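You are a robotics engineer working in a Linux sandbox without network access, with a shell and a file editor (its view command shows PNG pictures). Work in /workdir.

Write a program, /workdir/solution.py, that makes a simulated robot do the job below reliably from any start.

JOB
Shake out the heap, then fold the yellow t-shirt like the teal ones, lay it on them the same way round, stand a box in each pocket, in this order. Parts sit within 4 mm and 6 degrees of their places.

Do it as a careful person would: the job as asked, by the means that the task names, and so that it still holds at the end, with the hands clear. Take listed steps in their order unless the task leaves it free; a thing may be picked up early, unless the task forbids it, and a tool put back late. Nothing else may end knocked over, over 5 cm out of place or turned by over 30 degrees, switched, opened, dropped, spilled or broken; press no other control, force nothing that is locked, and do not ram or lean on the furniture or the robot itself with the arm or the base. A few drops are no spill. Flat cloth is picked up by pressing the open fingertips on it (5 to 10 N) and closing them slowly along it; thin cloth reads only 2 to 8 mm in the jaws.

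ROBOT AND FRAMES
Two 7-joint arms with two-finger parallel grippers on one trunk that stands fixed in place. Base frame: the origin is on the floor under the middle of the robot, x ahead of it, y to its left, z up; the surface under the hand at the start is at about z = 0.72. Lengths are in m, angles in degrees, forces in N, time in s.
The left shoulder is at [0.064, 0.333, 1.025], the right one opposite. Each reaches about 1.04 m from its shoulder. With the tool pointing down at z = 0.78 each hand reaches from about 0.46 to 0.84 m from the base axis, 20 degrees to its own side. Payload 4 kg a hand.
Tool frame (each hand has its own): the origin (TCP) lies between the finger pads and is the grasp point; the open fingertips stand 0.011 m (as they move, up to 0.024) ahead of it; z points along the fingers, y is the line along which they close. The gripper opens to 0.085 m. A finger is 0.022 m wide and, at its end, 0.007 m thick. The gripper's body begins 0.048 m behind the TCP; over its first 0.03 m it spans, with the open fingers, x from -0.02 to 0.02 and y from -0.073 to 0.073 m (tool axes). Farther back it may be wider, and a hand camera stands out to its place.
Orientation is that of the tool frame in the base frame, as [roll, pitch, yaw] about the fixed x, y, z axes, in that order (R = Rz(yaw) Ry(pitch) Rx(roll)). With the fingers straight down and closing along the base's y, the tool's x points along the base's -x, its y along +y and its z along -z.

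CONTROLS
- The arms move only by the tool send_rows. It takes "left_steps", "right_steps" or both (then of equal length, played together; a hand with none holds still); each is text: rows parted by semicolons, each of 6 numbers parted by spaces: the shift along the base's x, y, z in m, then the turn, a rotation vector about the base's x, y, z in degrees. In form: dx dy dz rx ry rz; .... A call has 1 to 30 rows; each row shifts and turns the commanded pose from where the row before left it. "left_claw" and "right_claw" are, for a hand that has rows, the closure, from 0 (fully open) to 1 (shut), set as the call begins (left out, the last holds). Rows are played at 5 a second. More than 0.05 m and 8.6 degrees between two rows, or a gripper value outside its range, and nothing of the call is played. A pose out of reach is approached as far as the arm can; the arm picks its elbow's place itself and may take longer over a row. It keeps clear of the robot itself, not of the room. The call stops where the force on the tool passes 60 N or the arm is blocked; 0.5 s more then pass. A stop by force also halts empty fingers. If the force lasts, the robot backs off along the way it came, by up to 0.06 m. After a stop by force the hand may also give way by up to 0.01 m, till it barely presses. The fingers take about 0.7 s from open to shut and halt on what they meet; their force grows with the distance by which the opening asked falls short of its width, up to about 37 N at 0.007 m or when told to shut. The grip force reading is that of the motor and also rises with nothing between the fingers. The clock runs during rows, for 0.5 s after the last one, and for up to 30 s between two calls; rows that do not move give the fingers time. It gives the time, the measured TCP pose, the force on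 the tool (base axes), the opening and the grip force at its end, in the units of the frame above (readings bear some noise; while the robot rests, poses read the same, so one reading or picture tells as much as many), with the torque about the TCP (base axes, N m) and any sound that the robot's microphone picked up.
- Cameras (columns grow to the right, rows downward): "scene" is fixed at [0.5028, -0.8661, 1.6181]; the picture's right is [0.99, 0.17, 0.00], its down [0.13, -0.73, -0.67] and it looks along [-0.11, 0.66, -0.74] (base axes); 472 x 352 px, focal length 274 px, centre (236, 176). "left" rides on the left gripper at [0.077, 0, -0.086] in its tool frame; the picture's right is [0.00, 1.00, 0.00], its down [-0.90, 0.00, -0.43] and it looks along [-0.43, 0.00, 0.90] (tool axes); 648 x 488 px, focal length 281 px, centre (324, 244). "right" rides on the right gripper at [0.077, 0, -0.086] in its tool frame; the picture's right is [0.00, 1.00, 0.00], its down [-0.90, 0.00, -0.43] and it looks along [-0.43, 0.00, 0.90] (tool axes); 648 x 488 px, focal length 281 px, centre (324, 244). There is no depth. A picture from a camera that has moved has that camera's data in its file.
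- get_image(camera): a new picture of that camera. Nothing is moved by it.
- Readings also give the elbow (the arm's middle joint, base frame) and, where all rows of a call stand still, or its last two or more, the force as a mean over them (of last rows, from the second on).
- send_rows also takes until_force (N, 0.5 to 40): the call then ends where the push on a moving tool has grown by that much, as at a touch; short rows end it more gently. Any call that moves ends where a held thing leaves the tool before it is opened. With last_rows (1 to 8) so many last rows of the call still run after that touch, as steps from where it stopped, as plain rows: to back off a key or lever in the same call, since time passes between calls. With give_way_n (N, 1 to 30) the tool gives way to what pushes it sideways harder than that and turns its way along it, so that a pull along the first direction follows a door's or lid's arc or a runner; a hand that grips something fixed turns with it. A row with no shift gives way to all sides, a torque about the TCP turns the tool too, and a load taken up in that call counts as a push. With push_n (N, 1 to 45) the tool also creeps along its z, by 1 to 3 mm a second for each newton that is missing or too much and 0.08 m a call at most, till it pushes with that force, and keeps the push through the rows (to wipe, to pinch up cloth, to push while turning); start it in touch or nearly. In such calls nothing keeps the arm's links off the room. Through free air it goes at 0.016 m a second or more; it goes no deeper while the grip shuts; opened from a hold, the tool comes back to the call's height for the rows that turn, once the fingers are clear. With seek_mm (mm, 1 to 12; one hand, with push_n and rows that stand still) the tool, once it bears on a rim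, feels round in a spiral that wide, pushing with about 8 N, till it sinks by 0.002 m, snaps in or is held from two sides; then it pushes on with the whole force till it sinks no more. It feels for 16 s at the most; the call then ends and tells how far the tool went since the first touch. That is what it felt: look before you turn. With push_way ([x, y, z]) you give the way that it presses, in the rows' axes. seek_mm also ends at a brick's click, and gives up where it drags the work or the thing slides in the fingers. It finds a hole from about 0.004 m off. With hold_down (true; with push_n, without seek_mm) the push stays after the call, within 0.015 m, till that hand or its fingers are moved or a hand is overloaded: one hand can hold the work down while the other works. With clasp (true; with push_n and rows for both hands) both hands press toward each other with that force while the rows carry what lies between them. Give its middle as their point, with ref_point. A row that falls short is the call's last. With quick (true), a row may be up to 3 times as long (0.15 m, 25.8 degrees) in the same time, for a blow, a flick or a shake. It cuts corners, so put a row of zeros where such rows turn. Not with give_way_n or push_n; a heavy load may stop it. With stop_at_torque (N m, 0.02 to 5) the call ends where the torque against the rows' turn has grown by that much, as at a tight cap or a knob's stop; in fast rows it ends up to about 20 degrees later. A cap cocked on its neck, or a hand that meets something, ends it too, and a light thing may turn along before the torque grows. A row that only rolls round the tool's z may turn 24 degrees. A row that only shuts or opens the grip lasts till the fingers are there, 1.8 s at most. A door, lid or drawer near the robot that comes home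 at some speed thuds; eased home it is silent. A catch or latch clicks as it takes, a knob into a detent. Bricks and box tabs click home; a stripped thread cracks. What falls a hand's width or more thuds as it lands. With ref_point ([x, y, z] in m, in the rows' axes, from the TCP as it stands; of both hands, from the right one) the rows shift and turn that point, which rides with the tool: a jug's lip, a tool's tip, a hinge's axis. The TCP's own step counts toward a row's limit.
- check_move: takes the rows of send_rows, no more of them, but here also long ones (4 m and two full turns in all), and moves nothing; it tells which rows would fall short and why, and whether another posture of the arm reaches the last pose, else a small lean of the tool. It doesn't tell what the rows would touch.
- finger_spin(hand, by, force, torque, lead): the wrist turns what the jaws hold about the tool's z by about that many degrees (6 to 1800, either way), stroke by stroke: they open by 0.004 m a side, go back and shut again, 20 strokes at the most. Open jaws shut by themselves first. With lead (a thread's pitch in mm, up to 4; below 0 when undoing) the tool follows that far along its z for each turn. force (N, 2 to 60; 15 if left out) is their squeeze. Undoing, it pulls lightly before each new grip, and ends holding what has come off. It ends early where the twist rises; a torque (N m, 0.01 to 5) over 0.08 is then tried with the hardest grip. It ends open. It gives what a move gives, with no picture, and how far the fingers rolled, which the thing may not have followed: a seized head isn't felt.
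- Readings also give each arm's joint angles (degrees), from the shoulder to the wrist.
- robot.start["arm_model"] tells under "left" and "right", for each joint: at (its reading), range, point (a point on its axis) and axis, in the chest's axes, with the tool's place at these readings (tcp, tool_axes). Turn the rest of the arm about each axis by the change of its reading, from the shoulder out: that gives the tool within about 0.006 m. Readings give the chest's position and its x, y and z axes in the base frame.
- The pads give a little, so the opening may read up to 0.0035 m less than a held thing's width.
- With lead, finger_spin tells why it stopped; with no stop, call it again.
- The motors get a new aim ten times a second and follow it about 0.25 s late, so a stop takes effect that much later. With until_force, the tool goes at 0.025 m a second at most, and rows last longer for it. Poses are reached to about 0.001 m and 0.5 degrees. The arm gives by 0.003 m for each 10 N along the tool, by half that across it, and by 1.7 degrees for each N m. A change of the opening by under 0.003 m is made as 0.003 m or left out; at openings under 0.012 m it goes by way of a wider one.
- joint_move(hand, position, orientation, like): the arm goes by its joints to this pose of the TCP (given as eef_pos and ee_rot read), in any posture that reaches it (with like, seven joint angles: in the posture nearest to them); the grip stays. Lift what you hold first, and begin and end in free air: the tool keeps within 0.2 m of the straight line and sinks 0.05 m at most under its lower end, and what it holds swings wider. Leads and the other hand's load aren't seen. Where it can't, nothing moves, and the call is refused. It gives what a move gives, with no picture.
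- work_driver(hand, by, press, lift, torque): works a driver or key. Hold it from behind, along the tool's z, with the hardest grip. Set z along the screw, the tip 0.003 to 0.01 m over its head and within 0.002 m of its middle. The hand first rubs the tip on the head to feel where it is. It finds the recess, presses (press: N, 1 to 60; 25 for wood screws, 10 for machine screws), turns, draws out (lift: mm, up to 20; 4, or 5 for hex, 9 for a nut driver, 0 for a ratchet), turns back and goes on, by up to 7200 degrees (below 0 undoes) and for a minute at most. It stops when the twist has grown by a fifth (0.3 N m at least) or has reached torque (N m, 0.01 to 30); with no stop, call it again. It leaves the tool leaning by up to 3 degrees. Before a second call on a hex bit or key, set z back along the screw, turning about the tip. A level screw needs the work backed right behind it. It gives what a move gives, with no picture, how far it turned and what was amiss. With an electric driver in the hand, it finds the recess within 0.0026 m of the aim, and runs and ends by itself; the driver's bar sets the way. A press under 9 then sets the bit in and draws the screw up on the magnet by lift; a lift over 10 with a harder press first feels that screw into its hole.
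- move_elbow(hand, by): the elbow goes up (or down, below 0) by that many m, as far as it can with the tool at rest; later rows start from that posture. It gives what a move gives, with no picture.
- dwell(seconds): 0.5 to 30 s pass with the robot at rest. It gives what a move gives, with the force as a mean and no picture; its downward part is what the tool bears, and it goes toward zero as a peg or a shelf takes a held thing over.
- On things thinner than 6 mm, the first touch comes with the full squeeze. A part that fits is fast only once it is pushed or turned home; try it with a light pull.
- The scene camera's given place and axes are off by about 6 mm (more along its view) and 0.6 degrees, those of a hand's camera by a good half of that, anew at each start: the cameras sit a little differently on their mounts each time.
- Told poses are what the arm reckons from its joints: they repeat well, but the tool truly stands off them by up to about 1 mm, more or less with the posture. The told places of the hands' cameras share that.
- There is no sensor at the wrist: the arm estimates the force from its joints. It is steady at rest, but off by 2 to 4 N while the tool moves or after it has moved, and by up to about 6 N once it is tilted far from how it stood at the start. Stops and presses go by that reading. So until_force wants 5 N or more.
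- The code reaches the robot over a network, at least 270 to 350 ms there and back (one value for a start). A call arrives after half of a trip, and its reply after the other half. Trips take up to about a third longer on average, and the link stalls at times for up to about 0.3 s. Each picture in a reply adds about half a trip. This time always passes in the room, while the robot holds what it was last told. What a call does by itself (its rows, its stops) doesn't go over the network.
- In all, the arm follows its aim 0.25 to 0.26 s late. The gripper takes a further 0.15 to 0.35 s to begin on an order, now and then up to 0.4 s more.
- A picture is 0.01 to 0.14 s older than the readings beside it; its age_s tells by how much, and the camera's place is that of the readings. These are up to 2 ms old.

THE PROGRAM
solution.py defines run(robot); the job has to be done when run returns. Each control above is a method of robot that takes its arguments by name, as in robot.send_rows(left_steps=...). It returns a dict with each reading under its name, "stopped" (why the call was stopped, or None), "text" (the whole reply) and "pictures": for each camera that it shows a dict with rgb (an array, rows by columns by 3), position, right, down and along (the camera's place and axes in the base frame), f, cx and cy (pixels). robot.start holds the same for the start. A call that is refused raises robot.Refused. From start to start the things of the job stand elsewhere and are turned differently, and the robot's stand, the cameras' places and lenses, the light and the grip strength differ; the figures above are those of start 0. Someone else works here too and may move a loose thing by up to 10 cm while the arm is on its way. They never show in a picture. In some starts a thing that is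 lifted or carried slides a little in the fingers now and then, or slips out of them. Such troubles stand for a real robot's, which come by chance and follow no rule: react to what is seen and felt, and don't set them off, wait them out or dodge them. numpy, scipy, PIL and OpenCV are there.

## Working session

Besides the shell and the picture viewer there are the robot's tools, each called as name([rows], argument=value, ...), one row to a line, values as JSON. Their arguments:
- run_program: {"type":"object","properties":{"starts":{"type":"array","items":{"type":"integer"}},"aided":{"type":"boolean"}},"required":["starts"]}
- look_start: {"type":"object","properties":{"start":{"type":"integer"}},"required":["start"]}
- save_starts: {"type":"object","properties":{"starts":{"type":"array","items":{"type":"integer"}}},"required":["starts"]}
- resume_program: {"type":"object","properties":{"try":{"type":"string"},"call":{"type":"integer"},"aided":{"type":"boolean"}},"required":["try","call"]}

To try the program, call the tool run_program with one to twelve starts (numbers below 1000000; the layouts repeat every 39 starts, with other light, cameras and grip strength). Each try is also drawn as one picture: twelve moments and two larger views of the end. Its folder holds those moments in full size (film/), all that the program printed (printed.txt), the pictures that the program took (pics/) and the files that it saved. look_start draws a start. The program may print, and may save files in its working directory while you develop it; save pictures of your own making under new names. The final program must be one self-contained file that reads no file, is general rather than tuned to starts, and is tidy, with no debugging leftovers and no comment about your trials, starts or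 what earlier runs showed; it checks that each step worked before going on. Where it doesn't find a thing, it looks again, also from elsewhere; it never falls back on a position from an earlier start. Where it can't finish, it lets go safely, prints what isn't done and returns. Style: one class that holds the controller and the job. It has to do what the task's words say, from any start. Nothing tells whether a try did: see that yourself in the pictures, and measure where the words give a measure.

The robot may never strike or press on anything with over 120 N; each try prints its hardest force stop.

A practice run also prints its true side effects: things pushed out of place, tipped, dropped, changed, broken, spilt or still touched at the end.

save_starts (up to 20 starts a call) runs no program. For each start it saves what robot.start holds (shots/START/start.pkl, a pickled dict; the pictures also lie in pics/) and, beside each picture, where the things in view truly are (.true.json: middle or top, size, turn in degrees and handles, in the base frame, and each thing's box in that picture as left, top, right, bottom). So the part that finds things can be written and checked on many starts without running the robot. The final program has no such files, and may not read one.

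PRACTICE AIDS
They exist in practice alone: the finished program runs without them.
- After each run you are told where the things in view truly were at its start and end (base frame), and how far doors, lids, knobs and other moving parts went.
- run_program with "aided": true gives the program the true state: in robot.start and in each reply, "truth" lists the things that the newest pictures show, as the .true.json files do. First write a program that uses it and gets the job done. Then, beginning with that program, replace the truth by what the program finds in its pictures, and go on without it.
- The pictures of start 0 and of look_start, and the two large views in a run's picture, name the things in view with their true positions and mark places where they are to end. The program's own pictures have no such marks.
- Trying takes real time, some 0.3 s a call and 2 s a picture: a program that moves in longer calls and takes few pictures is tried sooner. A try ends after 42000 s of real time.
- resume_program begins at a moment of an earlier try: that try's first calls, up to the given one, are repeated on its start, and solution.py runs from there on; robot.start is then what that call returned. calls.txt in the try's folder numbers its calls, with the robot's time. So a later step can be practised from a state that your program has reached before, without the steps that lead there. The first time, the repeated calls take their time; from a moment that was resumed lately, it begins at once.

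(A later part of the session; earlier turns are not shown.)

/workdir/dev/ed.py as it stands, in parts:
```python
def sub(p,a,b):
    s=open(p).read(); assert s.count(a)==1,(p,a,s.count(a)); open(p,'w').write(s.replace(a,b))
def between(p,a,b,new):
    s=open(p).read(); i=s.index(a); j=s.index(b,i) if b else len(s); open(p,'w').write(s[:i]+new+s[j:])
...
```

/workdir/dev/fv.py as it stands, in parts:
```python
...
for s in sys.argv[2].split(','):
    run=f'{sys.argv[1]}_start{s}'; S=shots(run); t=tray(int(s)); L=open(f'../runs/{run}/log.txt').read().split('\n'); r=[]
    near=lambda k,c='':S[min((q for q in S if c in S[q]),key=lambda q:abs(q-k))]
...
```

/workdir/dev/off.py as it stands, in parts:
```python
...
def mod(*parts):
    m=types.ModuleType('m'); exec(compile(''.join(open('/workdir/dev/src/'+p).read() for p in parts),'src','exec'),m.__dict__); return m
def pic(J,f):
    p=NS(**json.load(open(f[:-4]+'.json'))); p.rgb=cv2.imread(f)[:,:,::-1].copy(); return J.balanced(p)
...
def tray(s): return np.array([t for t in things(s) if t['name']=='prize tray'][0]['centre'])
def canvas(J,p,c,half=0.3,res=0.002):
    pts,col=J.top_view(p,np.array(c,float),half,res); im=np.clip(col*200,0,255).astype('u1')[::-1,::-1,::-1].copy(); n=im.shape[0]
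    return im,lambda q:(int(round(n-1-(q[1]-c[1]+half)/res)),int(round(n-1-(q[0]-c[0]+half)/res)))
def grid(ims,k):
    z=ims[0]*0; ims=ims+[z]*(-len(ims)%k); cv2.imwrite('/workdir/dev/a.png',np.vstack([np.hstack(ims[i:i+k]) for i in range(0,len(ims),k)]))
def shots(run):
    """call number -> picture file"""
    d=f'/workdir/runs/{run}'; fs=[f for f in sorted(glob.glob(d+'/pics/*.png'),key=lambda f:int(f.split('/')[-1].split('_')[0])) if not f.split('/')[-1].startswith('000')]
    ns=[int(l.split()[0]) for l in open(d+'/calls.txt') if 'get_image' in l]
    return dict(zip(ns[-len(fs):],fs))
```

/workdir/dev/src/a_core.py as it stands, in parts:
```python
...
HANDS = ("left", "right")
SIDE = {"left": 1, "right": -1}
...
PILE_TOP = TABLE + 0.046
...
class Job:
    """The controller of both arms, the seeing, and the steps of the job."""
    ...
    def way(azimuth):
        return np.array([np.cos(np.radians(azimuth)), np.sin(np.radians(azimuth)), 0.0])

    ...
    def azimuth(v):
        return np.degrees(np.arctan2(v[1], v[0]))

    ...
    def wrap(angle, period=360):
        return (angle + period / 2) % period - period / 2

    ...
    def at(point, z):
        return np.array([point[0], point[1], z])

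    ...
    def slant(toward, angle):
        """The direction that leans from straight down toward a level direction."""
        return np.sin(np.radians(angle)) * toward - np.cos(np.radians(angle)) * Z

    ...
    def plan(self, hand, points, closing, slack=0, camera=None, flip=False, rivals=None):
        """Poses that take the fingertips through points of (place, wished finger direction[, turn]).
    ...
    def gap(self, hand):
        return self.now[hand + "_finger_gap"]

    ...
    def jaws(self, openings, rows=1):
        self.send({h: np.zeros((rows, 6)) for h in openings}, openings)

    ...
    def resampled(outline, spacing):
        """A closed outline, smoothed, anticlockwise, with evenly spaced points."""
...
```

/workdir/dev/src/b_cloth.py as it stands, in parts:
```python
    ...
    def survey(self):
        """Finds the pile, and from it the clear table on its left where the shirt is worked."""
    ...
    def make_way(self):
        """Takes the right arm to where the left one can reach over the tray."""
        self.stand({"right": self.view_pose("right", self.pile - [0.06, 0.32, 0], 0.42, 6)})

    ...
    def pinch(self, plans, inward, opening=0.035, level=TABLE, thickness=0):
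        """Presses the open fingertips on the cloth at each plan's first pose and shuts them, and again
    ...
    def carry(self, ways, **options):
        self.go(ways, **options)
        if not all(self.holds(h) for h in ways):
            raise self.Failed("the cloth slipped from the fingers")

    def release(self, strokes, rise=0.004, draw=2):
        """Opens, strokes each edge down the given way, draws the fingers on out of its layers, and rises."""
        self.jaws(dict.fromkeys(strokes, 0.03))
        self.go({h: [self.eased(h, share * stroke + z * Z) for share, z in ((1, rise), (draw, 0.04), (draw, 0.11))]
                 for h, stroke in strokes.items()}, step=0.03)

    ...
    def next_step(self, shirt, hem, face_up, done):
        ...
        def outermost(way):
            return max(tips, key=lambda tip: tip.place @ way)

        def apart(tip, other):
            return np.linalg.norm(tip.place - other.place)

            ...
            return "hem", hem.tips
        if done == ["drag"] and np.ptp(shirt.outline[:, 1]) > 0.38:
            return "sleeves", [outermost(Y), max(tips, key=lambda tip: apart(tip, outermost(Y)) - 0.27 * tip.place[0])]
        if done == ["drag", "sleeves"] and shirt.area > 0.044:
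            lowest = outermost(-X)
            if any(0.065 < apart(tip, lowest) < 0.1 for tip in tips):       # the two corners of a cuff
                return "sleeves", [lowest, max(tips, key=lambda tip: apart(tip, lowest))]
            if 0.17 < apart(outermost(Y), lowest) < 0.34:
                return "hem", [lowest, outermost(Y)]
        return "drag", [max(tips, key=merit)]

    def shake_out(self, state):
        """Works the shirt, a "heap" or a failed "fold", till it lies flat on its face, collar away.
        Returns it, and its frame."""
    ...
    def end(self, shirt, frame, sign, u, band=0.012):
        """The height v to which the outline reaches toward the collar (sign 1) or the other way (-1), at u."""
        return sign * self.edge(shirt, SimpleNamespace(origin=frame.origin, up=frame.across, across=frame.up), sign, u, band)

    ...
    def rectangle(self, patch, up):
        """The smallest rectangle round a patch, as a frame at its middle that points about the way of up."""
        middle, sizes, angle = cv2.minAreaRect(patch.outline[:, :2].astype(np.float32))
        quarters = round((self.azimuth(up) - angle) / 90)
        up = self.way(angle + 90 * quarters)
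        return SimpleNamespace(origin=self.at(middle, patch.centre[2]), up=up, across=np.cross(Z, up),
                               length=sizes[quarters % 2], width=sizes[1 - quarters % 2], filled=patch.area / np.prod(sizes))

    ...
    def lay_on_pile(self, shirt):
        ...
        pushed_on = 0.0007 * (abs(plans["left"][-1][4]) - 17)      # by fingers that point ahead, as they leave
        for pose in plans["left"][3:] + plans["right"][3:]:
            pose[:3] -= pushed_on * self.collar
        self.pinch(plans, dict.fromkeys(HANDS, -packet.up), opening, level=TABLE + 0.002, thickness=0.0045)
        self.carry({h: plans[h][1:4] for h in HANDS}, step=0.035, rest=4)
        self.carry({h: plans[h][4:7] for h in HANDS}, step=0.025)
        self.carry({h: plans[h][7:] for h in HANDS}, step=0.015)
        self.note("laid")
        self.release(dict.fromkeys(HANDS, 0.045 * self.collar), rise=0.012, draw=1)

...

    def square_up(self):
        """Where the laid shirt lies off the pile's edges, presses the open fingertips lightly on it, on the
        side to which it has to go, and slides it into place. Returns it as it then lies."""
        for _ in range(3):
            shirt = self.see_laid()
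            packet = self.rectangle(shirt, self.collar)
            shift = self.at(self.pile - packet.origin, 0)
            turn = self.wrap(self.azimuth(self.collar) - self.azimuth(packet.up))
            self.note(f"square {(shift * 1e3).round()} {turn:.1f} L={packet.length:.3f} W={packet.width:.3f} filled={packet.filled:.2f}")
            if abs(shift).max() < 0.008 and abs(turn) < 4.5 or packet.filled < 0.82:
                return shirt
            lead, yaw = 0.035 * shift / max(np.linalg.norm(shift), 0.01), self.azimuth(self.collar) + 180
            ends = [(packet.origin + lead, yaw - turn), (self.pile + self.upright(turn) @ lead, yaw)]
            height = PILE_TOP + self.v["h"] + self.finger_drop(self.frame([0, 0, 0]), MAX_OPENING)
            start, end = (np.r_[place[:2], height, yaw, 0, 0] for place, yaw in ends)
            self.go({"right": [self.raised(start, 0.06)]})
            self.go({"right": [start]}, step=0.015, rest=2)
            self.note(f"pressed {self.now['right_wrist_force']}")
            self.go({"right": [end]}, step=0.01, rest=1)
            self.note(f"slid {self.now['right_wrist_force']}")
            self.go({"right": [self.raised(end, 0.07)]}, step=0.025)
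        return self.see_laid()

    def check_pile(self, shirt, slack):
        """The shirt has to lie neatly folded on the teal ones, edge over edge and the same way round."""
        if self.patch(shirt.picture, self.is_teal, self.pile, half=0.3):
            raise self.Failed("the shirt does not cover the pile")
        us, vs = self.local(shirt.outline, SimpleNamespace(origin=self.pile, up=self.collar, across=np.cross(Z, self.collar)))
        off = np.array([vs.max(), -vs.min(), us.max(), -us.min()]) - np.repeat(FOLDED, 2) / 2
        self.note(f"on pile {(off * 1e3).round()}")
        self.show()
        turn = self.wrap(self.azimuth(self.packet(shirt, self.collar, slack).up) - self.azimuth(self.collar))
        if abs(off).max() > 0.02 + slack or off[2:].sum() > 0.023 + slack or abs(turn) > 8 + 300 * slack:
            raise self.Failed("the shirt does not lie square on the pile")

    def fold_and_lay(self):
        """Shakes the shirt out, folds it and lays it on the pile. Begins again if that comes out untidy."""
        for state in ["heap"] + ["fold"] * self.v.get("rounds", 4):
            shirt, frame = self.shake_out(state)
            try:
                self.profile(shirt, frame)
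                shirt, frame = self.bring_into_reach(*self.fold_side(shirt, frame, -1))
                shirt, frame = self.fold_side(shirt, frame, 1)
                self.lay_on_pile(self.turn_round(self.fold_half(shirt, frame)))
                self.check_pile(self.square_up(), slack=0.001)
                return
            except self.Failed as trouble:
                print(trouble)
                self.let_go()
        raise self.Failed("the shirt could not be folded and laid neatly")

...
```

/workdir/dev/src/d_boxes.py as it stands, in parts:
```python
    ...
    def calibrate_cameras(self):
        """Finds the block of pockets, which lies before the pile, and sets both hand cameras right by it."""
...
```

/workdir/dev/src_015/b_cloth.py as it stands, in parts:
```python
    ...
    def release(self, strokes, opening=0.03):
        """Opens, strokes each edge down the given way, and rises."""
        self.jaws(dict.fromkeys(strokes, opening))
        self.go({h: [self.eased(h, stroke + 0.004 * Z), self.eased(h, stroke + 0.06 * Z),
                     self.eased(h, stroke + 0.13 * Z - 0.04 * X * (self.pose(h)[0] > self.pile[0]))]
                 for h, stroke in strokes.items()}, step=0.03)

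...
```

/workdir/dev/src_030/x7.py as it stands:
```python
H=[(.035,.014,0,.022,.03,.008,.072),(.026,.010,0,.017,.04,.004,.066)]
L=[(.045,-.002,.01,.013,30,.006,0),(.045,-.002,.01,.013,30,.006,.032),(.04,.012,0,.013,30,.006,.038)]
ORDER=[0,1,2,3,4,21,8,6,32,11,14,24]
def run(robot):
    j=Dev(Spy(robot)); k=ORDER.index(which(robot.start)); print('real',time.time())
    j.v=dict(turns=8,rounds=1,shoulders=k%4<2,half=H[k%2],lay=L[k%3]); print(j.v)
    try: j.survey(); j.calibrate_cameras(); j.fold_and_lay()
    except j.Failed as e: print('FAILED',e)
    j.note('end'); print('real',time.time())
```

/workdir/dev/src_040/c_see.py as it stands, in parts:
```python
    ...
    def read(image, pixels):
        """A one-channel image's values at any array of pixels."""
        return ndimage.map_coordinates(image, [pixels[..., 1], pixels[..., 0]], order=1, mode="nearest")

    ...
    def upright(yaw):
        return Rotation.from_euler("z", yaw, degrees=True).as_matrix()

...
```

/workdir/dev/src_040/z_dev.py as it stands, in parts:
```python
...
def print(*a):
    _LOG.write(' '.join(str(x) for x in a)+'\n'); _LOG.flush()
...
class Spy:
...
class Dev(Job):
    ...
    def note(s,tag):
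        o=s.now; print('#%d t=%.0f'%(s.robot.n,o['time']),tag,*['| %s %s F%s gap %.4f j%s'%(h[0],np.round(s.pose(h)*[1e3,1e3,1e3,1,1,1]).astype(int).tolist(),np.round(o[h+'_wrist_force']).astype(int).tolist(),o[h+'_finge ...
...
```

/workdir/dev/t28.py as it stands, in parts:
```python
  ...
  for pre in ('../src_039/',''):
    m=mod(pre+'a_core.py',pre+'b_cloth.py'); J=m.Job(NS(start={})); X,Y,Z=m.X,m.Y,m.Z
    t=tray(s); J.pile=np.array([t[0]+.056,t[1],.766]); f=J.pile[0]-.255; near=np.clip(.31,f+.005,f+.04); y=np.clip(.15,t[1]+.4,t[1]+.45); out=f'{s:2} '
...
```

```bash
cd /workdir/dev; cat > t32.py <<'E'
import sys,re,glob
for d in sorted(glob.glob(f'/workdir/runs/{sys.argv[1]}_start*')):
    o=[]
    for l in open(d+'/log.txt'):
        l=l.rstrip()
        if ' packet ' in l: o.append('P('+' '.join(re.findall(r'(?:L|W|filled|room|out)=(\S+)',l)).replace('0.','.')+')')
        elif l.startswith('OFFSET'): o.append('\n   O'+re.sub(r'[ .]+',' ',l[6:]))
        elif l.startswith('H '): o.append('H'+l[4:])
        elif ' square [' in l: m=re.search(r'\[ *(\S+)\. +(\S+)\. .*?\] (\S+) L=0.(\S+) W=0.(\S+) filled=0.(\d+)',l); o.append('[%s,%s %s L%s W%s f%s]'%m.groups())
        elif ' pressed ' in l: o.append('F'+re.search(r', (\S+?)\]',l).group(1))
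        elif l.startswith('the ') or l.startswith('done'): o.append(l[:45])
    print(d[-3:],*o)
E
python3 t32.py 041; cat > t33.py <<'E'
from off import *
import re
ims=[]
for s in sys.argv[2].split(','):
    r=f'{sys.argv[1]}_start{s}'; S=shots(r); L=open(f'/workdir/runs/{r}/log.txt').read()
    ks=[int(k) for k in re.findall(r'#(\d+) pic right[^\n]*\n  TRUE',L)][:6]; t=tray(int(s)); J=mod('a_core.py').Job(NS(start={}))
    row=[]
    for k in ks:
        im,f=canvas(J,pic(J,S[k]),[t[0]+.057,t[1],.779],.15,.0012); cv2.putText(im,f'{s} {k}',(3,14),0,.5,(255,0,255),1); row.append(im)
    ims+=row+[row[0]*0]*(6-len(row))
grid(ims,6)
E
python3 t33.py 041 213,214,217,220,225
```

```text
213 P(.210 .182 .97 .013 .002) P(.210 .177 .96 .010 .006) 
   O [ 9 -27 0 ] -10 H009 [-3,25 10.6 L211 W177 f94] F1.3 [-3,23 8.9 L214 W180 f93] F0.9 [-3,20 8.2 L215 W184 f91] F1.8 H012 
   O [-16 -12 0 ] -1 [2,18 8.2 L220 W190 f89] F-2.2 [2,18 8.1 L220 W191 f89] F-0.3 [2,18 8.9 L219 W192 f88] F-0.3 P(.218 .191 .89 .011 .011) the folded shirt is not square
214 P(.210 .182 .95 .008 .004) P(.210 .178 .95 .010 .007) 
   O [29 24 0 ] 4 H009 [-30,-23 -4.8 L215 W181 f91] F6.3 [-19,-16 -2.0 L218 W177 f93] F4.1 [-16,-9 -2.8 L219 W187 f90] F4.8 H012 
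   O [18 9 0 ] 5 [-16,-10 -1.5 L219 W187 f91] F4.3 [-16,-7 -1.4 L221 W192 f89] F3.4 [-15,-6 -0.6 L222 W196 f88] F3.3 the shirt's front does not lie smooth on top
217 P(.211 .186 .94 .005 .007) P(.208 .188 .95 .004 .003) 
   O [-13 24 0 ] 9 H015 [6,-29 -0.7 L211 W187 f94] F1.4 [7,-27 -0.1 L210 W182 f94] F-0.1 [7,-26 0.0 L209 W180 f95] F0.7 H006 
   O [ 5 19 0 ] -1 [3,-34 -0.0 L209 W180 f95] F2.9 [2,-28 0.7 L212 W181 f93] F4.7 [0,-23 0.9 L212 W177 f93] F4.1 P(.209 .178 .93 -.012 .008) the collar does not lie as it should
218
220 P(.204 .178 .96 -.005 .006) P(.200 .183 .94 -.004 .006) 
   O [27 21 0 ] 0 H009 [-29,-13 -2.2 L217 W184 f92] F5.0 [-17,-11 1.2 L214 W186 f94] F2.5 [-14,-7 1.2 L216 W194 f92] F4.0 H012 
   O [19 -7 0 ] 2 [-14,-3 1.2 L216 W202 f90] F3.5 [-12,-3 1.2 L221 W202 f89] F1.3 [-11,-3 1.2 L222 W202 f89] F2.0 P(.222 .202 .89 .030 .006) the folded shirt is not square
222 P(.217 .186 .93 .012 .011) P(.210 .186 .96 .011 .005) 
   O [ 6 13 0 ] -7 H012 [-8,-8 3.8 L215 W185 f92] F1.7 [-6,-4 3.3 L213 W186 f93] H009 
   O [ 14 -14 0 ] -3 [-14,0 4.9 L214 W193 f91] F4.8 [-9,-1 3.7 L212 W192 f92] F4.8 [-6,-1 3.1 L210 W193 f92] P(.210 .193 .92 .014 .009) the box is no longer where it was P(.211 .192 .92 .015 .011) done
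223 P(.213 .180 .94 .011 .008) P(.210 .179 .94 .008 .008) 
   O [-10 -25 0 ] -1 H009 [11,29 -0.1 L212 W183 f93] F5.6 [9,19 -0.1 L211 W182 f93] F4.5 [10,16 -1.4 L211 W180 f93] F3.5 H012 
   O [-18 8 0 ] 2 [11,14 -4.5 L210 W192 f92] F3.1 [10,15 -6.3 L207 W193 f92] F2.7 [5,15 -7.3 L208 W195 f90] F1.8 P(.208 .198 .89 -.009 .007) the folded shirt is not square
224 P(.208 .181 .97 .007 .002) P(.210 .181 .95 .007 .004) 
   O [ 8 -13 0 ] -7 H015 [-4,10 8.2 L208 W187 f93] F2.7 [-4,10 7.6 L209 W186 f93] F0.8 [-2,9 7.0 L208 W185 f94] F2.1 H006 
   O [ 9 18 0 ] 3 [-4,7 5.5 L207 W191 f94] F6.5 [-2,3 6.3 L209 W196 f93] F6.8 [-4,4 4.1 L210 W196 f93] P(.210 .196 .93 .003 .006) P(.209 .197 .92 .003 .004) done
225 P(.210 .193 .94 .005 .006) P(.208 .195 .94 .009 .005) 
   O [ 9 27 0 ] 6 H015 [-4,-24 -8.2 L209 W196 f94] F1.3 [-4,-24 -7.6 L209 W193 f94] F2.1 [-4,-23 -7.7 L209 W194 f94] F2.0 H006 
   O [17 11 0 ] -3 [-14,-26 -7.0 L209 W190 f93] F2.9 [-11,-23 -7.6 L205 W198 f94] F3.2 [-9,-21 -5.3 L207 W194 f95] F3.9 P(.209 .202 .92 .021 .007) the shirt does not lie square on the pile
228 P(.205 .187 .98 .004 .002) P(.208 .192 .96 .009 .003) 
   O [22 -5 0 ] 3 H009 [-22,8 -2.9 L211 W194 f93] F3.1 [-15,8 -1.6 L211 W195 f94] F5.7 [-11,4 -0.4 L213 W200 f93] F5.5 H012 
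   O [-7 19 0 ] 0 [-10,-0 -0.7 L214 W210 f91] F1.6 [-10,-0 -0.7 L215 W210 f91] F2.9 [-9,-1 -0.7 L217 W212 f90] F1.2 P(.217 .212 .90 .028 .007) the folded shirt is not of the pile's size
230 the cloth slipped from the fingers P(.203 .184 .97 -.004 .002) P(.205 .183 .96 .001 .003) 
   O [ 8 -9 0 ] 1 H012 [-4,9 -2.7 L208 W187 f96] F1.9 [-4,8 -1.7 L208 W189 f96] H009 
   O [19 -7 0 ] 4 [-8,9 -2.2 L206 W186 f96] F5.1 [-6,8 -0.9 L205 W189 f96] F4.0 [-5,7 -1.8 L205 W191 f96] P(.205 .191 .96 -.003 .003) the box has turned too far in the fingers P(.205 .191 .96 -.003 .003) done
231 P(.223 .190 .88 .004 .015) P(.214 .188 .91 .004 .010) 
   O [18 4 0 ] -3 H012 [-32,5 -2.9 L210 W186 f91] F2.2 [-30,8 -3.2 L209 W197 f88] F1.0 [-24,-6 2.8 L205 W192 f90] F1.0 H009 
   O [ -7 -19 0 ] -7 [-22,11 3.6 L206 W192 f90] F3.6 [-20,5 1.2 L215 W178 f92] F3.6 [-19,3 1.2 L217 W174 f94] F2.7 the shirt's front does not lie smooth on top
```

View /workdir/dev/a.png

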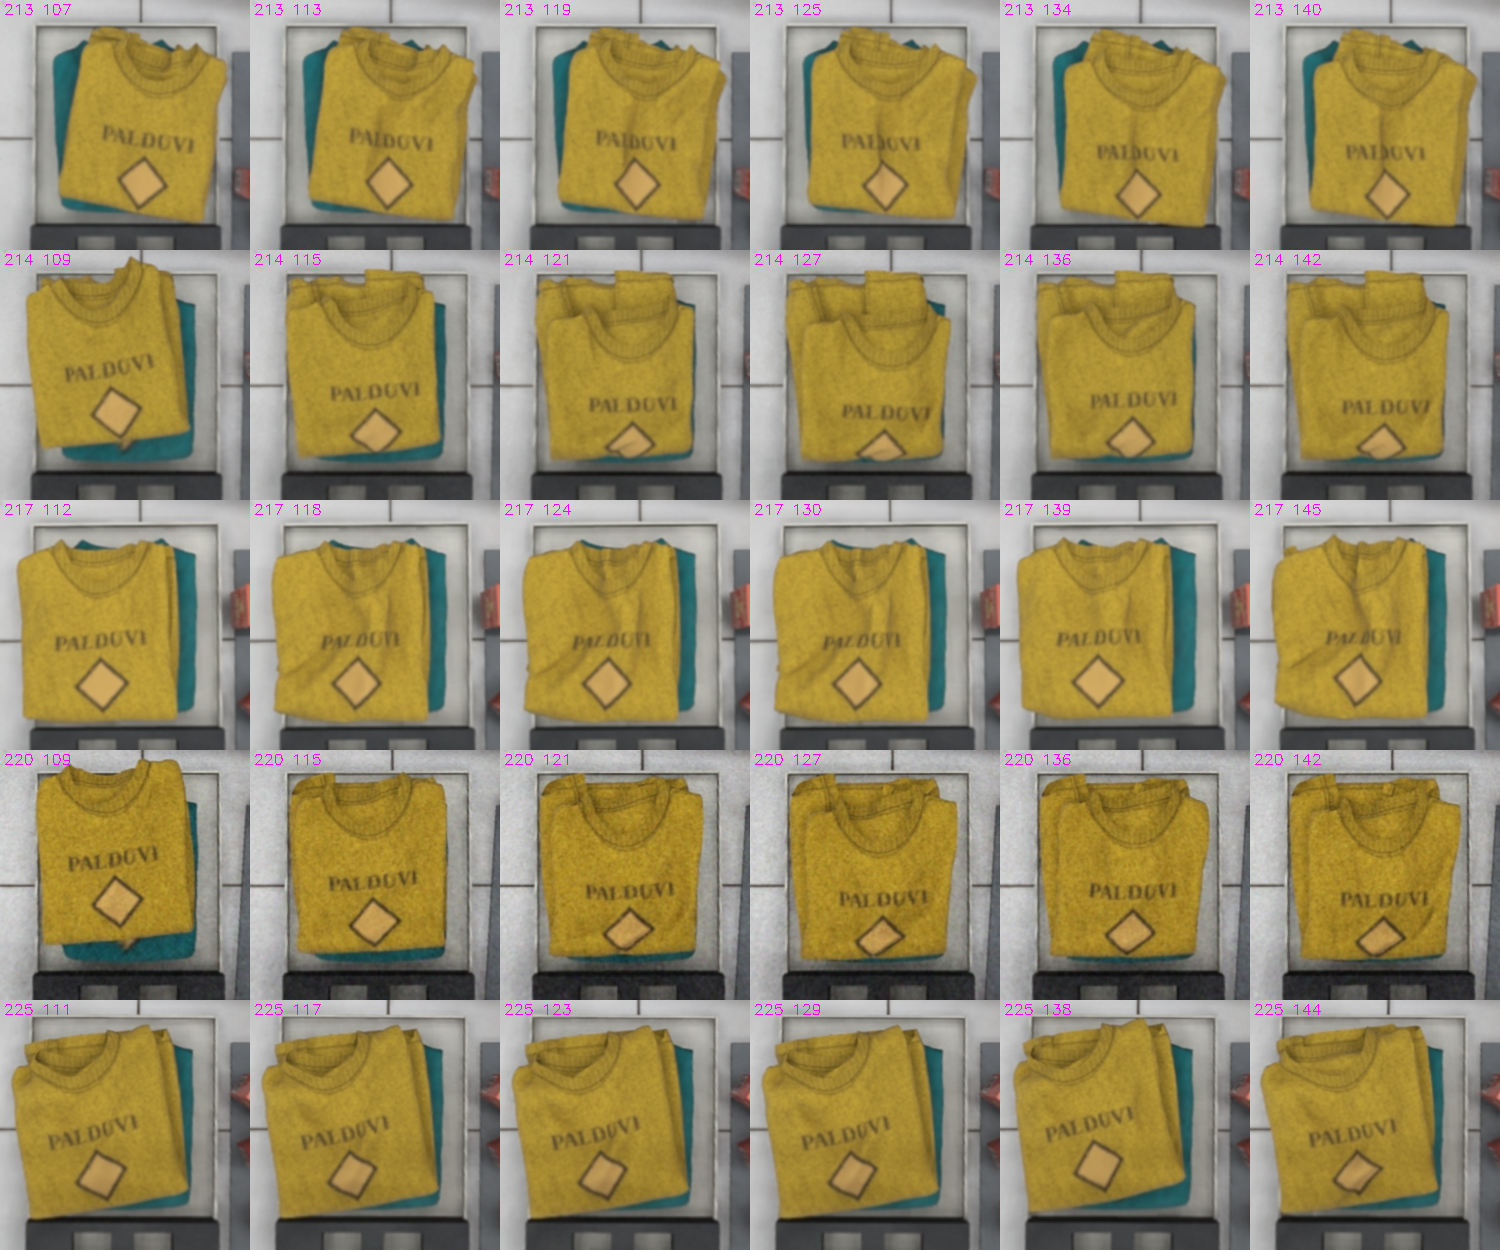

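```bash
cd /workdir/dev; cat src/x7.py src/x8.py | cut -c1-330; for r in 031 033; do f=$(ls -d ../runs/${r}_start* | head -1); grep -n 'self.v\b' $f/solution.py | cut -c1-200; grep -n -A7 "def release" $f/solution.py | cut -c1-170; done; grep -E "state|^the|flat" ../runs/041_start218/log.txt | cut -c1-150; grep -B4 -E "no longer|turned too far" ../runs/041_start2{22,30}/log.txt | cut -d/ -f4 | cut -c1-220
```

```text
H=[(-.008,.125,0),(-.018,.075,.012),(-.018,.125,0),(-.008,.075,.012)]
L=[(.013,30,.008,0,0),(.013,30,0,.025,0),(.009,12,.004,.008,.022)]
W=[0,.010,.015,.010,.015,.010,.015,0,.010,.015,.010,.015]
ORDER=[0,1,2,3,4,21,8,6,32,11,14,24]
def run(robot):
    j=Dev(Spy(robot)); k=ORDER.index(which(robot.start)); print('real',time.time())
    j.v=dict(turns=8,rounds=1,tol=.035,shoulders=k in (3,4,6,10),sweep=W[k],half=H[k%4],lay=L[k%3]); print(j.v)
    try: j.survey(); j.calibrate_cameras(); j.fold_and_lay()
    except j.Failed as e: print('FAILED',e)
    j.note('end'); print('real',time.time())
H=[(.013,.018,.045,.003,0),(.013,.018,.045,.003,.012)]
L=[(.013,30,.008,.045,.012),(.015,30,.005,.05,.02),(.013,18,.006,.045,.012)]
ORDER=[5,7,9,12,13,16,26,31,11,2,21,27]
def run(robot):
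    j=Dev(Spy(robot)); k=(ORDER+[which(robot.start)]).index(which(robot.start)); print('real',time.time())
    j.v=dict(turns=6,rounds=1,half=H[k%2],lay=L[k%3]); print(j.v)
    try:
        j.survey(); j.calibrate_cameras()
        try: j.fold_and_lay()
        except j.Failed as e: print('FAILED',e); j.stand({h:j.parked(h) for h in HANDS})
        print('real',time.time()); j.fill_pockets(); print('BOXES'); j.check_pile(.012); print('DONE')
    except j.Failed as e: print('FAILED',e)
    j.note('end'); print('real',time.time())
719:        for _ in range(self.v.get("turns", 24)):
730:                if promising and neck and done[-1] == "ends" and self.v["shoulders"]:
815:        if low := self.v["sweep"]:
837:        beyond, height, smooth = self.v["half"]
876:        if (abs(packet.length - FOLDED[0]) > self.v.get("tol", 0.02) or abs(packet.width - FOLDED[1]) > self.v.get("tol", 0.02) or packet.filled < 0.86
912:        low, lean, extra, back, spread = self.v["lay"]
963:        for _ in range(self.v.get("rounds", 5)):
594:    def release(self, strokes, rise=0.004, clear=0.12):
595-        """Opens, strokes each edge down the given way, and rises."""
596-        self.jaws(dict.fromkeys(strokes, 0.03))
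597-        self.go({h: [self.eased(h, stroke + z * Z) for z in (rise, clear / 2, clear)] for h, stroke in strokes.items()},
598-                step=0.03)
599-
600-    def shake(self, hands):
601-        """Flicks what hangs from the hands up and down, and lets it come to rest."""
733:        for _ in range(self.v.get("turns", 24)):
841:        short, low, stroke, rise, smooth = self.v["half"]
923:        low, lean, extra, stroke, rise = self.v["lay"]
971:        for _ in range(self.v.get("rounds", 5)):
625:    def release(self, strokes, rise=0.004, clear=0.12):
626-        """Opens, strokes each edge down the given way, and rises."""
627-        self.jaws(dict.fromkeys(strokes, 0.03))
628-        self.go({h: [self.eased(h, stroke + z * Z) for z in (rise, clear / 2, clear)] for h, stroke in strokes.items()},
629-                step=0.03)
630-
631-    def shake(self, hands):
632-        """Flicks what hangs from the hands up and down, and lets it come to rest."""
#26 t=67 state ['heap'] area=0.029 up=False 
#36 t=101 state ['drag'] area=0.056 up=False 
#49 t=140 state ['drag', 'sleeves'] area=0.078 up=False 
#62 t=174 state ['drag', 'sleeves', 'sleeves'] area=0.076 up=False 
#72 t=202 state ['drag'] area=0.048 up=False 
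#85 t=235 state ['drag', 'sleeves'] area=0.044 up=False 
not done: the shirt and the boxes (the shirt would not lie flat)
log.txt-#217 t=515 sits 1 [2.1] 2.6 0.97
log.txt-reset right [ 19.  14.  22. 138.  69.  19. -59.]
log.txt-box [ 0.514 -0.495  0.756] tilt 0 share 0.89 err [ 0.4 -0.6 -1.3] yaw 0 truetilt 0 cost 11 2 0.034 [515, -495, 782, 161, 0, 1] [348, -280, 779, -90, 0, 0]
log.txt-#236 t=552 hover [-1.1 -3.1  0.2] 0.03 | r [516, -494, 832, 161, 0, 1] F[1, -1, 0] gap 0.0504 j[3, -3, 3, 47]
log.txt:the box is no longer where it was
--
log.txt-#320 t=741 hover [ 0.5 -0.1  0.4] 1.00 | r [641, -521, 828, -180, 0, -20] F[0, 2, 2] gap 0.0500 j[10, -28, 44, 31]
log.txt-#326 t=750 held [-1.   0.4  1.2] [1. 0. 0.] 0.70 err [1.1 0.5 2. ] tilt 10
log.txt-#329 t=759 held [-1.9 -0.9 -1.6] [-1. -4.  0.] 0.95 err [-1.9 -1.5  0.1] tilt 4
log.txt-#329 t=759 rim [-0.2 -0.2  0.7 50.7] 0.86 | r [298, -354, 814, 90, 1, -30] F[0, 1, 0] gap 0.0328 j[79, -44, -57, 38]
log.txt:the box has turned too far in the fingers
```

```bash
cd /workdir/dev; cat st.py | head -20; python3 st.py 041 218,230 0 7 230
```

```text
from off import *
# st.py run starts [skip] [count] [px]: the pictures behind each 'state' line, with the op that followed
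import ast,re
J=mod('a_core.py','b_cloth.py').Job(NS(start={})); ims=[]; a=int(sys.argv[3]) if len(sys.argv)>3 else 0; k=int(sys.argv[4]) if len(sys.argv)>4 else 10; n=int(sys.argv[5]) if len(sys.argv)>5 else 196
for s in sys.argv[2].split(','):
    run=f'{sys.argv[1]}_start{s}'; S=shots(run); t=tray(int(s)); L=open(f'../runs/{run}/log.txt').read().split('\n'); r=[]
    idx=[i for i,l in enumerate(L) if ' state ' in l]
    for i,j in list(zip(idx,idx[1:]+[len(L)]))[a:a+k]:
        c=int(L[i].split()[0][1:]); p=pic(J,S[max(q for q in S if q<=c)]); sh=J.patch(p,J.is_yellow,np.array([t[0]+.05,t[1]+.45,.722]),.7)
        im,px=canvas(J,p,sh.centre,.3,.6/n); im=cv2.resize(im,(n,n)); last=re.findall(r"'(\w+)'\]",L[i])
        pr=[l for l in L[i:j] if ' press ' in l][:1]
        for h,x,y in re.findall(r"\| ([lr]) \[(-?\d+), (-?\d+)",pr[0]) if pr else []: cv2.circle(im,px((int(x)/1e3,int(y)/1e3)),4,(0,0,255) if h=='r' else (255,0,0),1)
        cv2.putText(im,f"{s} #{c} {last[0] if last else ''}",(2,12),0,.42,(0,0,200),1); r.append(im)
    ims+=r+[r[0]*0]*(k-len(r))
grid(ims,k)
```

View /workdir/dev/a.png

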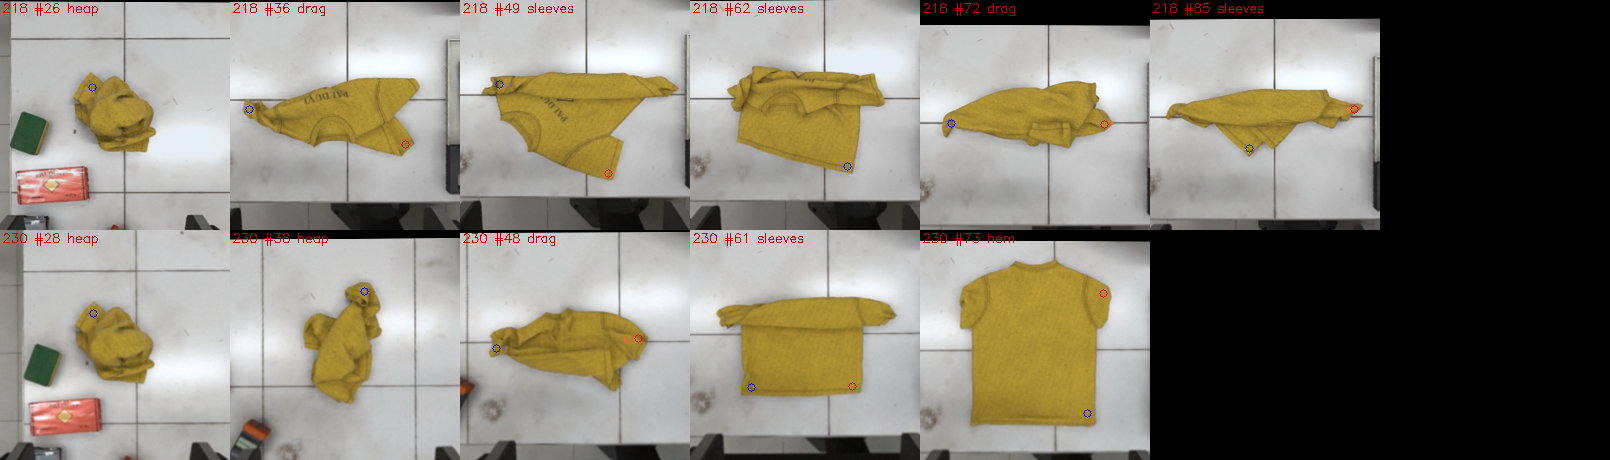

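```bash
cd /workdir/dev; cat > e42.py <<'E'
from ed import *
between(B,'    def square_up(self):','    def check_pile(','''    def draw_back(self, shirt):
        """Where the shirt has followed the fingers and lies too far forward on the pile, takes it by its
        crease and draws it back into place. Returns it as it then lies."""
        packet = self.rectangle(shirt, self.collar)
        if (packet.origin - self.pile) @ self.collar < 0.012:
            return shirt
        turn = self.wrap(self.azimuth(self.collar) - self.azimuth(packet.up))
        aside = np.clip((self.pile - packet.origin) @ packet.across / 2, -0.01, 0.01)
        plans = {}
        opening, low, stroke = self.v["back"]
        for h in HANDS:
            u, down = aside + 0.067 * SIDE[h], -0.12 * SIDE[h] * Y - Z
            arm = u * packet.across + (self.end(shirt, packet, -1, u, 0.006) - 0.003 + opening / 2) * packet.up
            grasp, goal = self.at(packet.origin + arm, PILE_TOP), self.pile + self.upright(turn) @ arm
            points = [(grasp, down), (grasp + 0.025 * Z, down), (goal + 0.025 * Z, down, turn), (goal + low * Z, down, turn)]
            plans[h] = self.plan(h, points, self.azimuth(packet.up), slack=30, camera=SIDE[h] * Y)
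        self.pinch(plans, dict.fromkeys(HANDS, packet.up), opening, level=PILE_TOP + 0.001)
        self.carry({h: plan[1:] for h, plan in plans.items()}, step=0.015)
        self.release(dict.fromkeys(HANDS, -stroke * self.collar), rise=0.012, draw=1, opening=0.03 if stroke else opening + 0.005)
        return self.see_laid()

''')
sub(B,'self.check_pile(self.square_up(), slack=0.001)','self.check_pile(self.draw_back(self.see_laid()), slack=0.001)')
sub(B,'def release(self, strokes, rise=0.004, draw=2):','def release(self, strokes, rise=0.004, draw=2, opening=0.03):')
sub(B,'self.jaws(dict.fromkeys(strokes, 0.03))','self.jaws(dict.fromkeys(strokes, opening))')
sub(B,'self.release(dict.fromkeys(HANDS, 0.045 * self.collar), rise=0.012, draw=1)','self.release(dict.fromkeys(HANDS, 0.05 * self.collar), rise=0.014, draw=1, opening=0.046)')
sub(B,'''                return "hem", [lowest, outermost(Y)]
''','''                return "hem", [lowest, outermost(Y)]
        ends = [outermost(0.6 * side * Y - X) for side in (1, -1)]
        if done == ["drag", "sleeves", "sleeves"] and 0.29 < apart(*ends) < 0.34:
            return "hem", ends
''')
E
python3 e42.py; cat > src/x15.py <<'E'
class Off(Dev):
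    def draw_back(s,sh):
        try: s.check_pile(sh,.001); print('the LAY is good')
        except s.Failed as e: print(e)
        p=s.rectangle(sh,s.collar)
        if (p.origin-s.pile)@s.collar<.012:
            h=HANDS[s.g.integers(2)]; o=np.r_[s.g.uniform(.02,.05),s.g.uniform(-.005,.02)*SIDE[h],0]; print('OFFSET',h,(o*1e3).round(),s.v['back'])
            u=.06*SIDE[h]; g=s.at(p.origin+u*p.across+(s.end(sh,p,1,u,.006)-.022)*p.up,PILE_TOP)
            pl={h:s.plan(h,[(g,-Z),(g+o+.016*Z,s.slant(X,18))],0,slack=30,camera=SIDE[h]*Y)}
            if h=='left': s.make_way()
            s.pinch(pl,{h:-p.up},.048,level=PILE_TOP+.001); s.carry({h:pl[h][1:]},step=.015); s.release({h:.04*X},rise=.012,draw=1,opening=.046); sh=s.see_laid()
        return Job.draw_back(s,sh)
    def show(s):
        s.shown=getattr(s,'shown',0)+1
        if s.shown>1: Job.show(s)
    def see_laid(s):
        try: sh=Job.see_laid(s)
        finally: print('  TRUE',*[(np.round(np.array(t['centre'][:2])*1e3).astype(int).tolist(),t['yaw']) for t in s.robot.truth if 'teal' in t['name'] or t['name']=='prize tray'])
        p=s.rectangle(sh,s.collar); s.note(f"square {(s.at(s.pile-p.origin,0)*1e3).round()} {s.wrap(s.azimuth(s.collar)-s.azimuth(p.up)):.1f} L={p.length:.3f} W={p.width:.3f} filled={p.filled:.2f}"); return sh
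def run(robot):
    j=Off(Spy(robot)); j.g=np.random.default_rng(int(abs(sum(robot.start['left_eef_pos']))*1e5)); j.v=dict(turns=5,rounds=0,back=[(.035,.004,0),(.035,.012,.03),(.046,.004,0)][j.g.integers(3)])
    print('real',time.time())
    try: j.survey(); j.calibrate_cameras(); j.fold_and_lay()
    except j.Failed as e: print('FAILED',e)
    j.note('end'); print('real',time.time())
E
cat > src/x16.py <<'E'
def run(robot):
    J=Off(Spy(robot)); J.robot.cloth=False; J.robot.truth=[]; J.v=dict(back=(.035,.012,.03)); J.g=np.random.default_rng(1); J.survey(); J.holds=lambda h:J.gap(h)<.02; J.check_pile=lambda *a:0
    def sh(o,t):
        up=J.way(t); ac=np.cross(Z,up); P=np.array([J.pile+o+u*ac+v*up for u,v in[(-.09,-.105),(.09,-.105),(.09,.105),(-.09,.105)]]); out=J.resampled(np.vstack([np.linspace(a,b,60) for a,b in zip(P,np.roll(P,-1,0))]),0.002)
        return SimpleNamespace(outline=out,points=out,centre=out.mean(0),area=.036)
    for o,t in(([.03,-.01,0],11),([.055,.035,0],-10),([0,0,0],0),([0,0,0],0)):
        print('--',str(t)); J.patch=lambda *a,**k:sh(o,t); J.draw_back(J.see_laid())
E
cat src/x15.py src/x16.py > src/x17.py; python3 t10.py 0,1,2,3,4,13,6,11,16,21,24,32 x17.py .135 | cut -c1-260 | tr '\n' ' ' | sed 's/j2[^]]*\]/\n/g'; ./mk.sh a_core.py b_cloth.py c_see.py d_boxes.py z_dev.py x15.py
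```

```text
  TRUE the LAY is good   TRUE   TRUE the LAY is good   TRUE   TRUE the LAY is good OFFSET left [49. -1.  0.] (0.035, 0.012, 0.03)   TRUE   TRUE the LAY is good OFFSET right [48. -3.  0.] (0.035, 0.012, 0.03)   TRUE 0    [ 0.46 -0.33]    
   TRUE the LAY is good   TRUE   TRUE the LAY is good   TRUE   TRUE the LAY is good OFFSET left [49. -1.  0.] (0.035, 0.012, 0.03)   TRUE   TRUE the LAY is good OFFSET right [48. -3.  0.] (0.035, 0.012, 0.03)   TRUE 1    [ 0.56 -0.28]    
   TRUE the LAY is good   TRUE   TRUE the LAY is good   TRUE   TRUE the LAY is good OFFSET left [49. -1.  0.] (0.035, 0.012, 0.03)   TRUE   TRUE the LAY is good OFFSET right [48. -3.  0.] (0.035, 0.012, 0.03)   TRUE 2    [ 0.46 -0.08]    
   TRUE the LAY is good   TRUE   TRUE the LAY is good   TRUE   TRUE the LAY is good OFFSET left [49. -1.  0.] (0.035, 0.012, 0.03)   TRUE   TRUE the LAY is good OFFSET right [48. -3.  0.] (0.035, 0.012, 0.03)   TRUE 3    [ 0.51 -0.28]    
   TRUE the LAY is good   TRUE   TRUE the LAY is good   TRUE   TRUE the LAY is good OFFSET left [49. -1.  0.] (0.035, 0.012, 0.03)   TRUE   TRUE the LAY is good OFFSET right [48. -3.  0.] (0.035, 0.012, 0.03)   TRUE 4    [ 0.51 -0.23]    
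   TRUE the LAY is good   TRUE   TRUE the LAY is good   TRUE   TRUE the LAY is good OFFSET left [49. -1.  0.] (0.035, 0.012, 0.03)   TRUE   TRUE the LAY is good OFFSET right [48. -3.  0.] (0.035, 0.012, 0.03)   TRUE 13    [ 0.46 -0.23]    
   TRUE the LAY is good   TRUE   TRUE the LAY is good   TRUE   TRUE the LAY is good OFFSET left [49. -1.  0.] (0.035, 0.012, 0.03)   TRUE   TRUE the LAY is good OFFSET right [48. -3.  0.] (0.035, 0.012, 0.03)   TRUE 6    [ 0.41 -0.38]    
   TRUE the LAY is good   TRUE   TRUE the LAY is good   TRUE   TRUE the LAY is good OFFSET left [49. -1.  0.] (0.035, 0.012, 0.03)   TRUE   TRUE the LAY is good OFFSET right [48. -3.  0.] (0.035, 0.012, 0.03)   TRUE 11    [ 0.61 -0.23]    
   TRUE the LAY is good   TRUE   TRUE the LAY is good   TRUE   TRUE the LAY is good OFFSET left [49. -1.  0.] (0.035, 0.012, 0.03)   TRUE   TRUE the LAY is good OFFSET right [48. -3.  0.] (0.035, 0.012, 0.03)   TRUE 16    [ 0.56 -0.33]    
   TRUE the LAY is good   TRUE   TRUE the LAY is good   TRUE   TRUE the LAY is good OFFSET left [49. -1.  0.] (0.035, 0.012, 0.03)   TRUE   TRUE the LAY is good OFFSET right [48. -3.  0.] (0.035, 0.012, 0.03)   TRUE 21    [ 0.46 -0.58]    
   TRUE the LAY is good   TRUE   TRUE the LAY is good   TRUE   TRUE the LAY is good OFFSET left [49. -1.  0.] (0.035, 0.012, 0.03)   TRUE   TRUE the LAY is good OFFSET right [48. -3.  0.] (0.035, 0.012, 0.03)   TRUE 24    [ 0.56 -0.38]    
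   TRUE the LAY is good   TRUE   TRUE the LAY is good   TRUE   TRUE the LAY is good OFFSET left [49. -1.  0.] (0.035, 0.012, 0.03)   TRUE   TRUE the LAY is good OFFSET right [48. -3.  0.] (0.035, 0.012, 0.03)   TRUE 32    [ 0.56 -0.18]    
 
```

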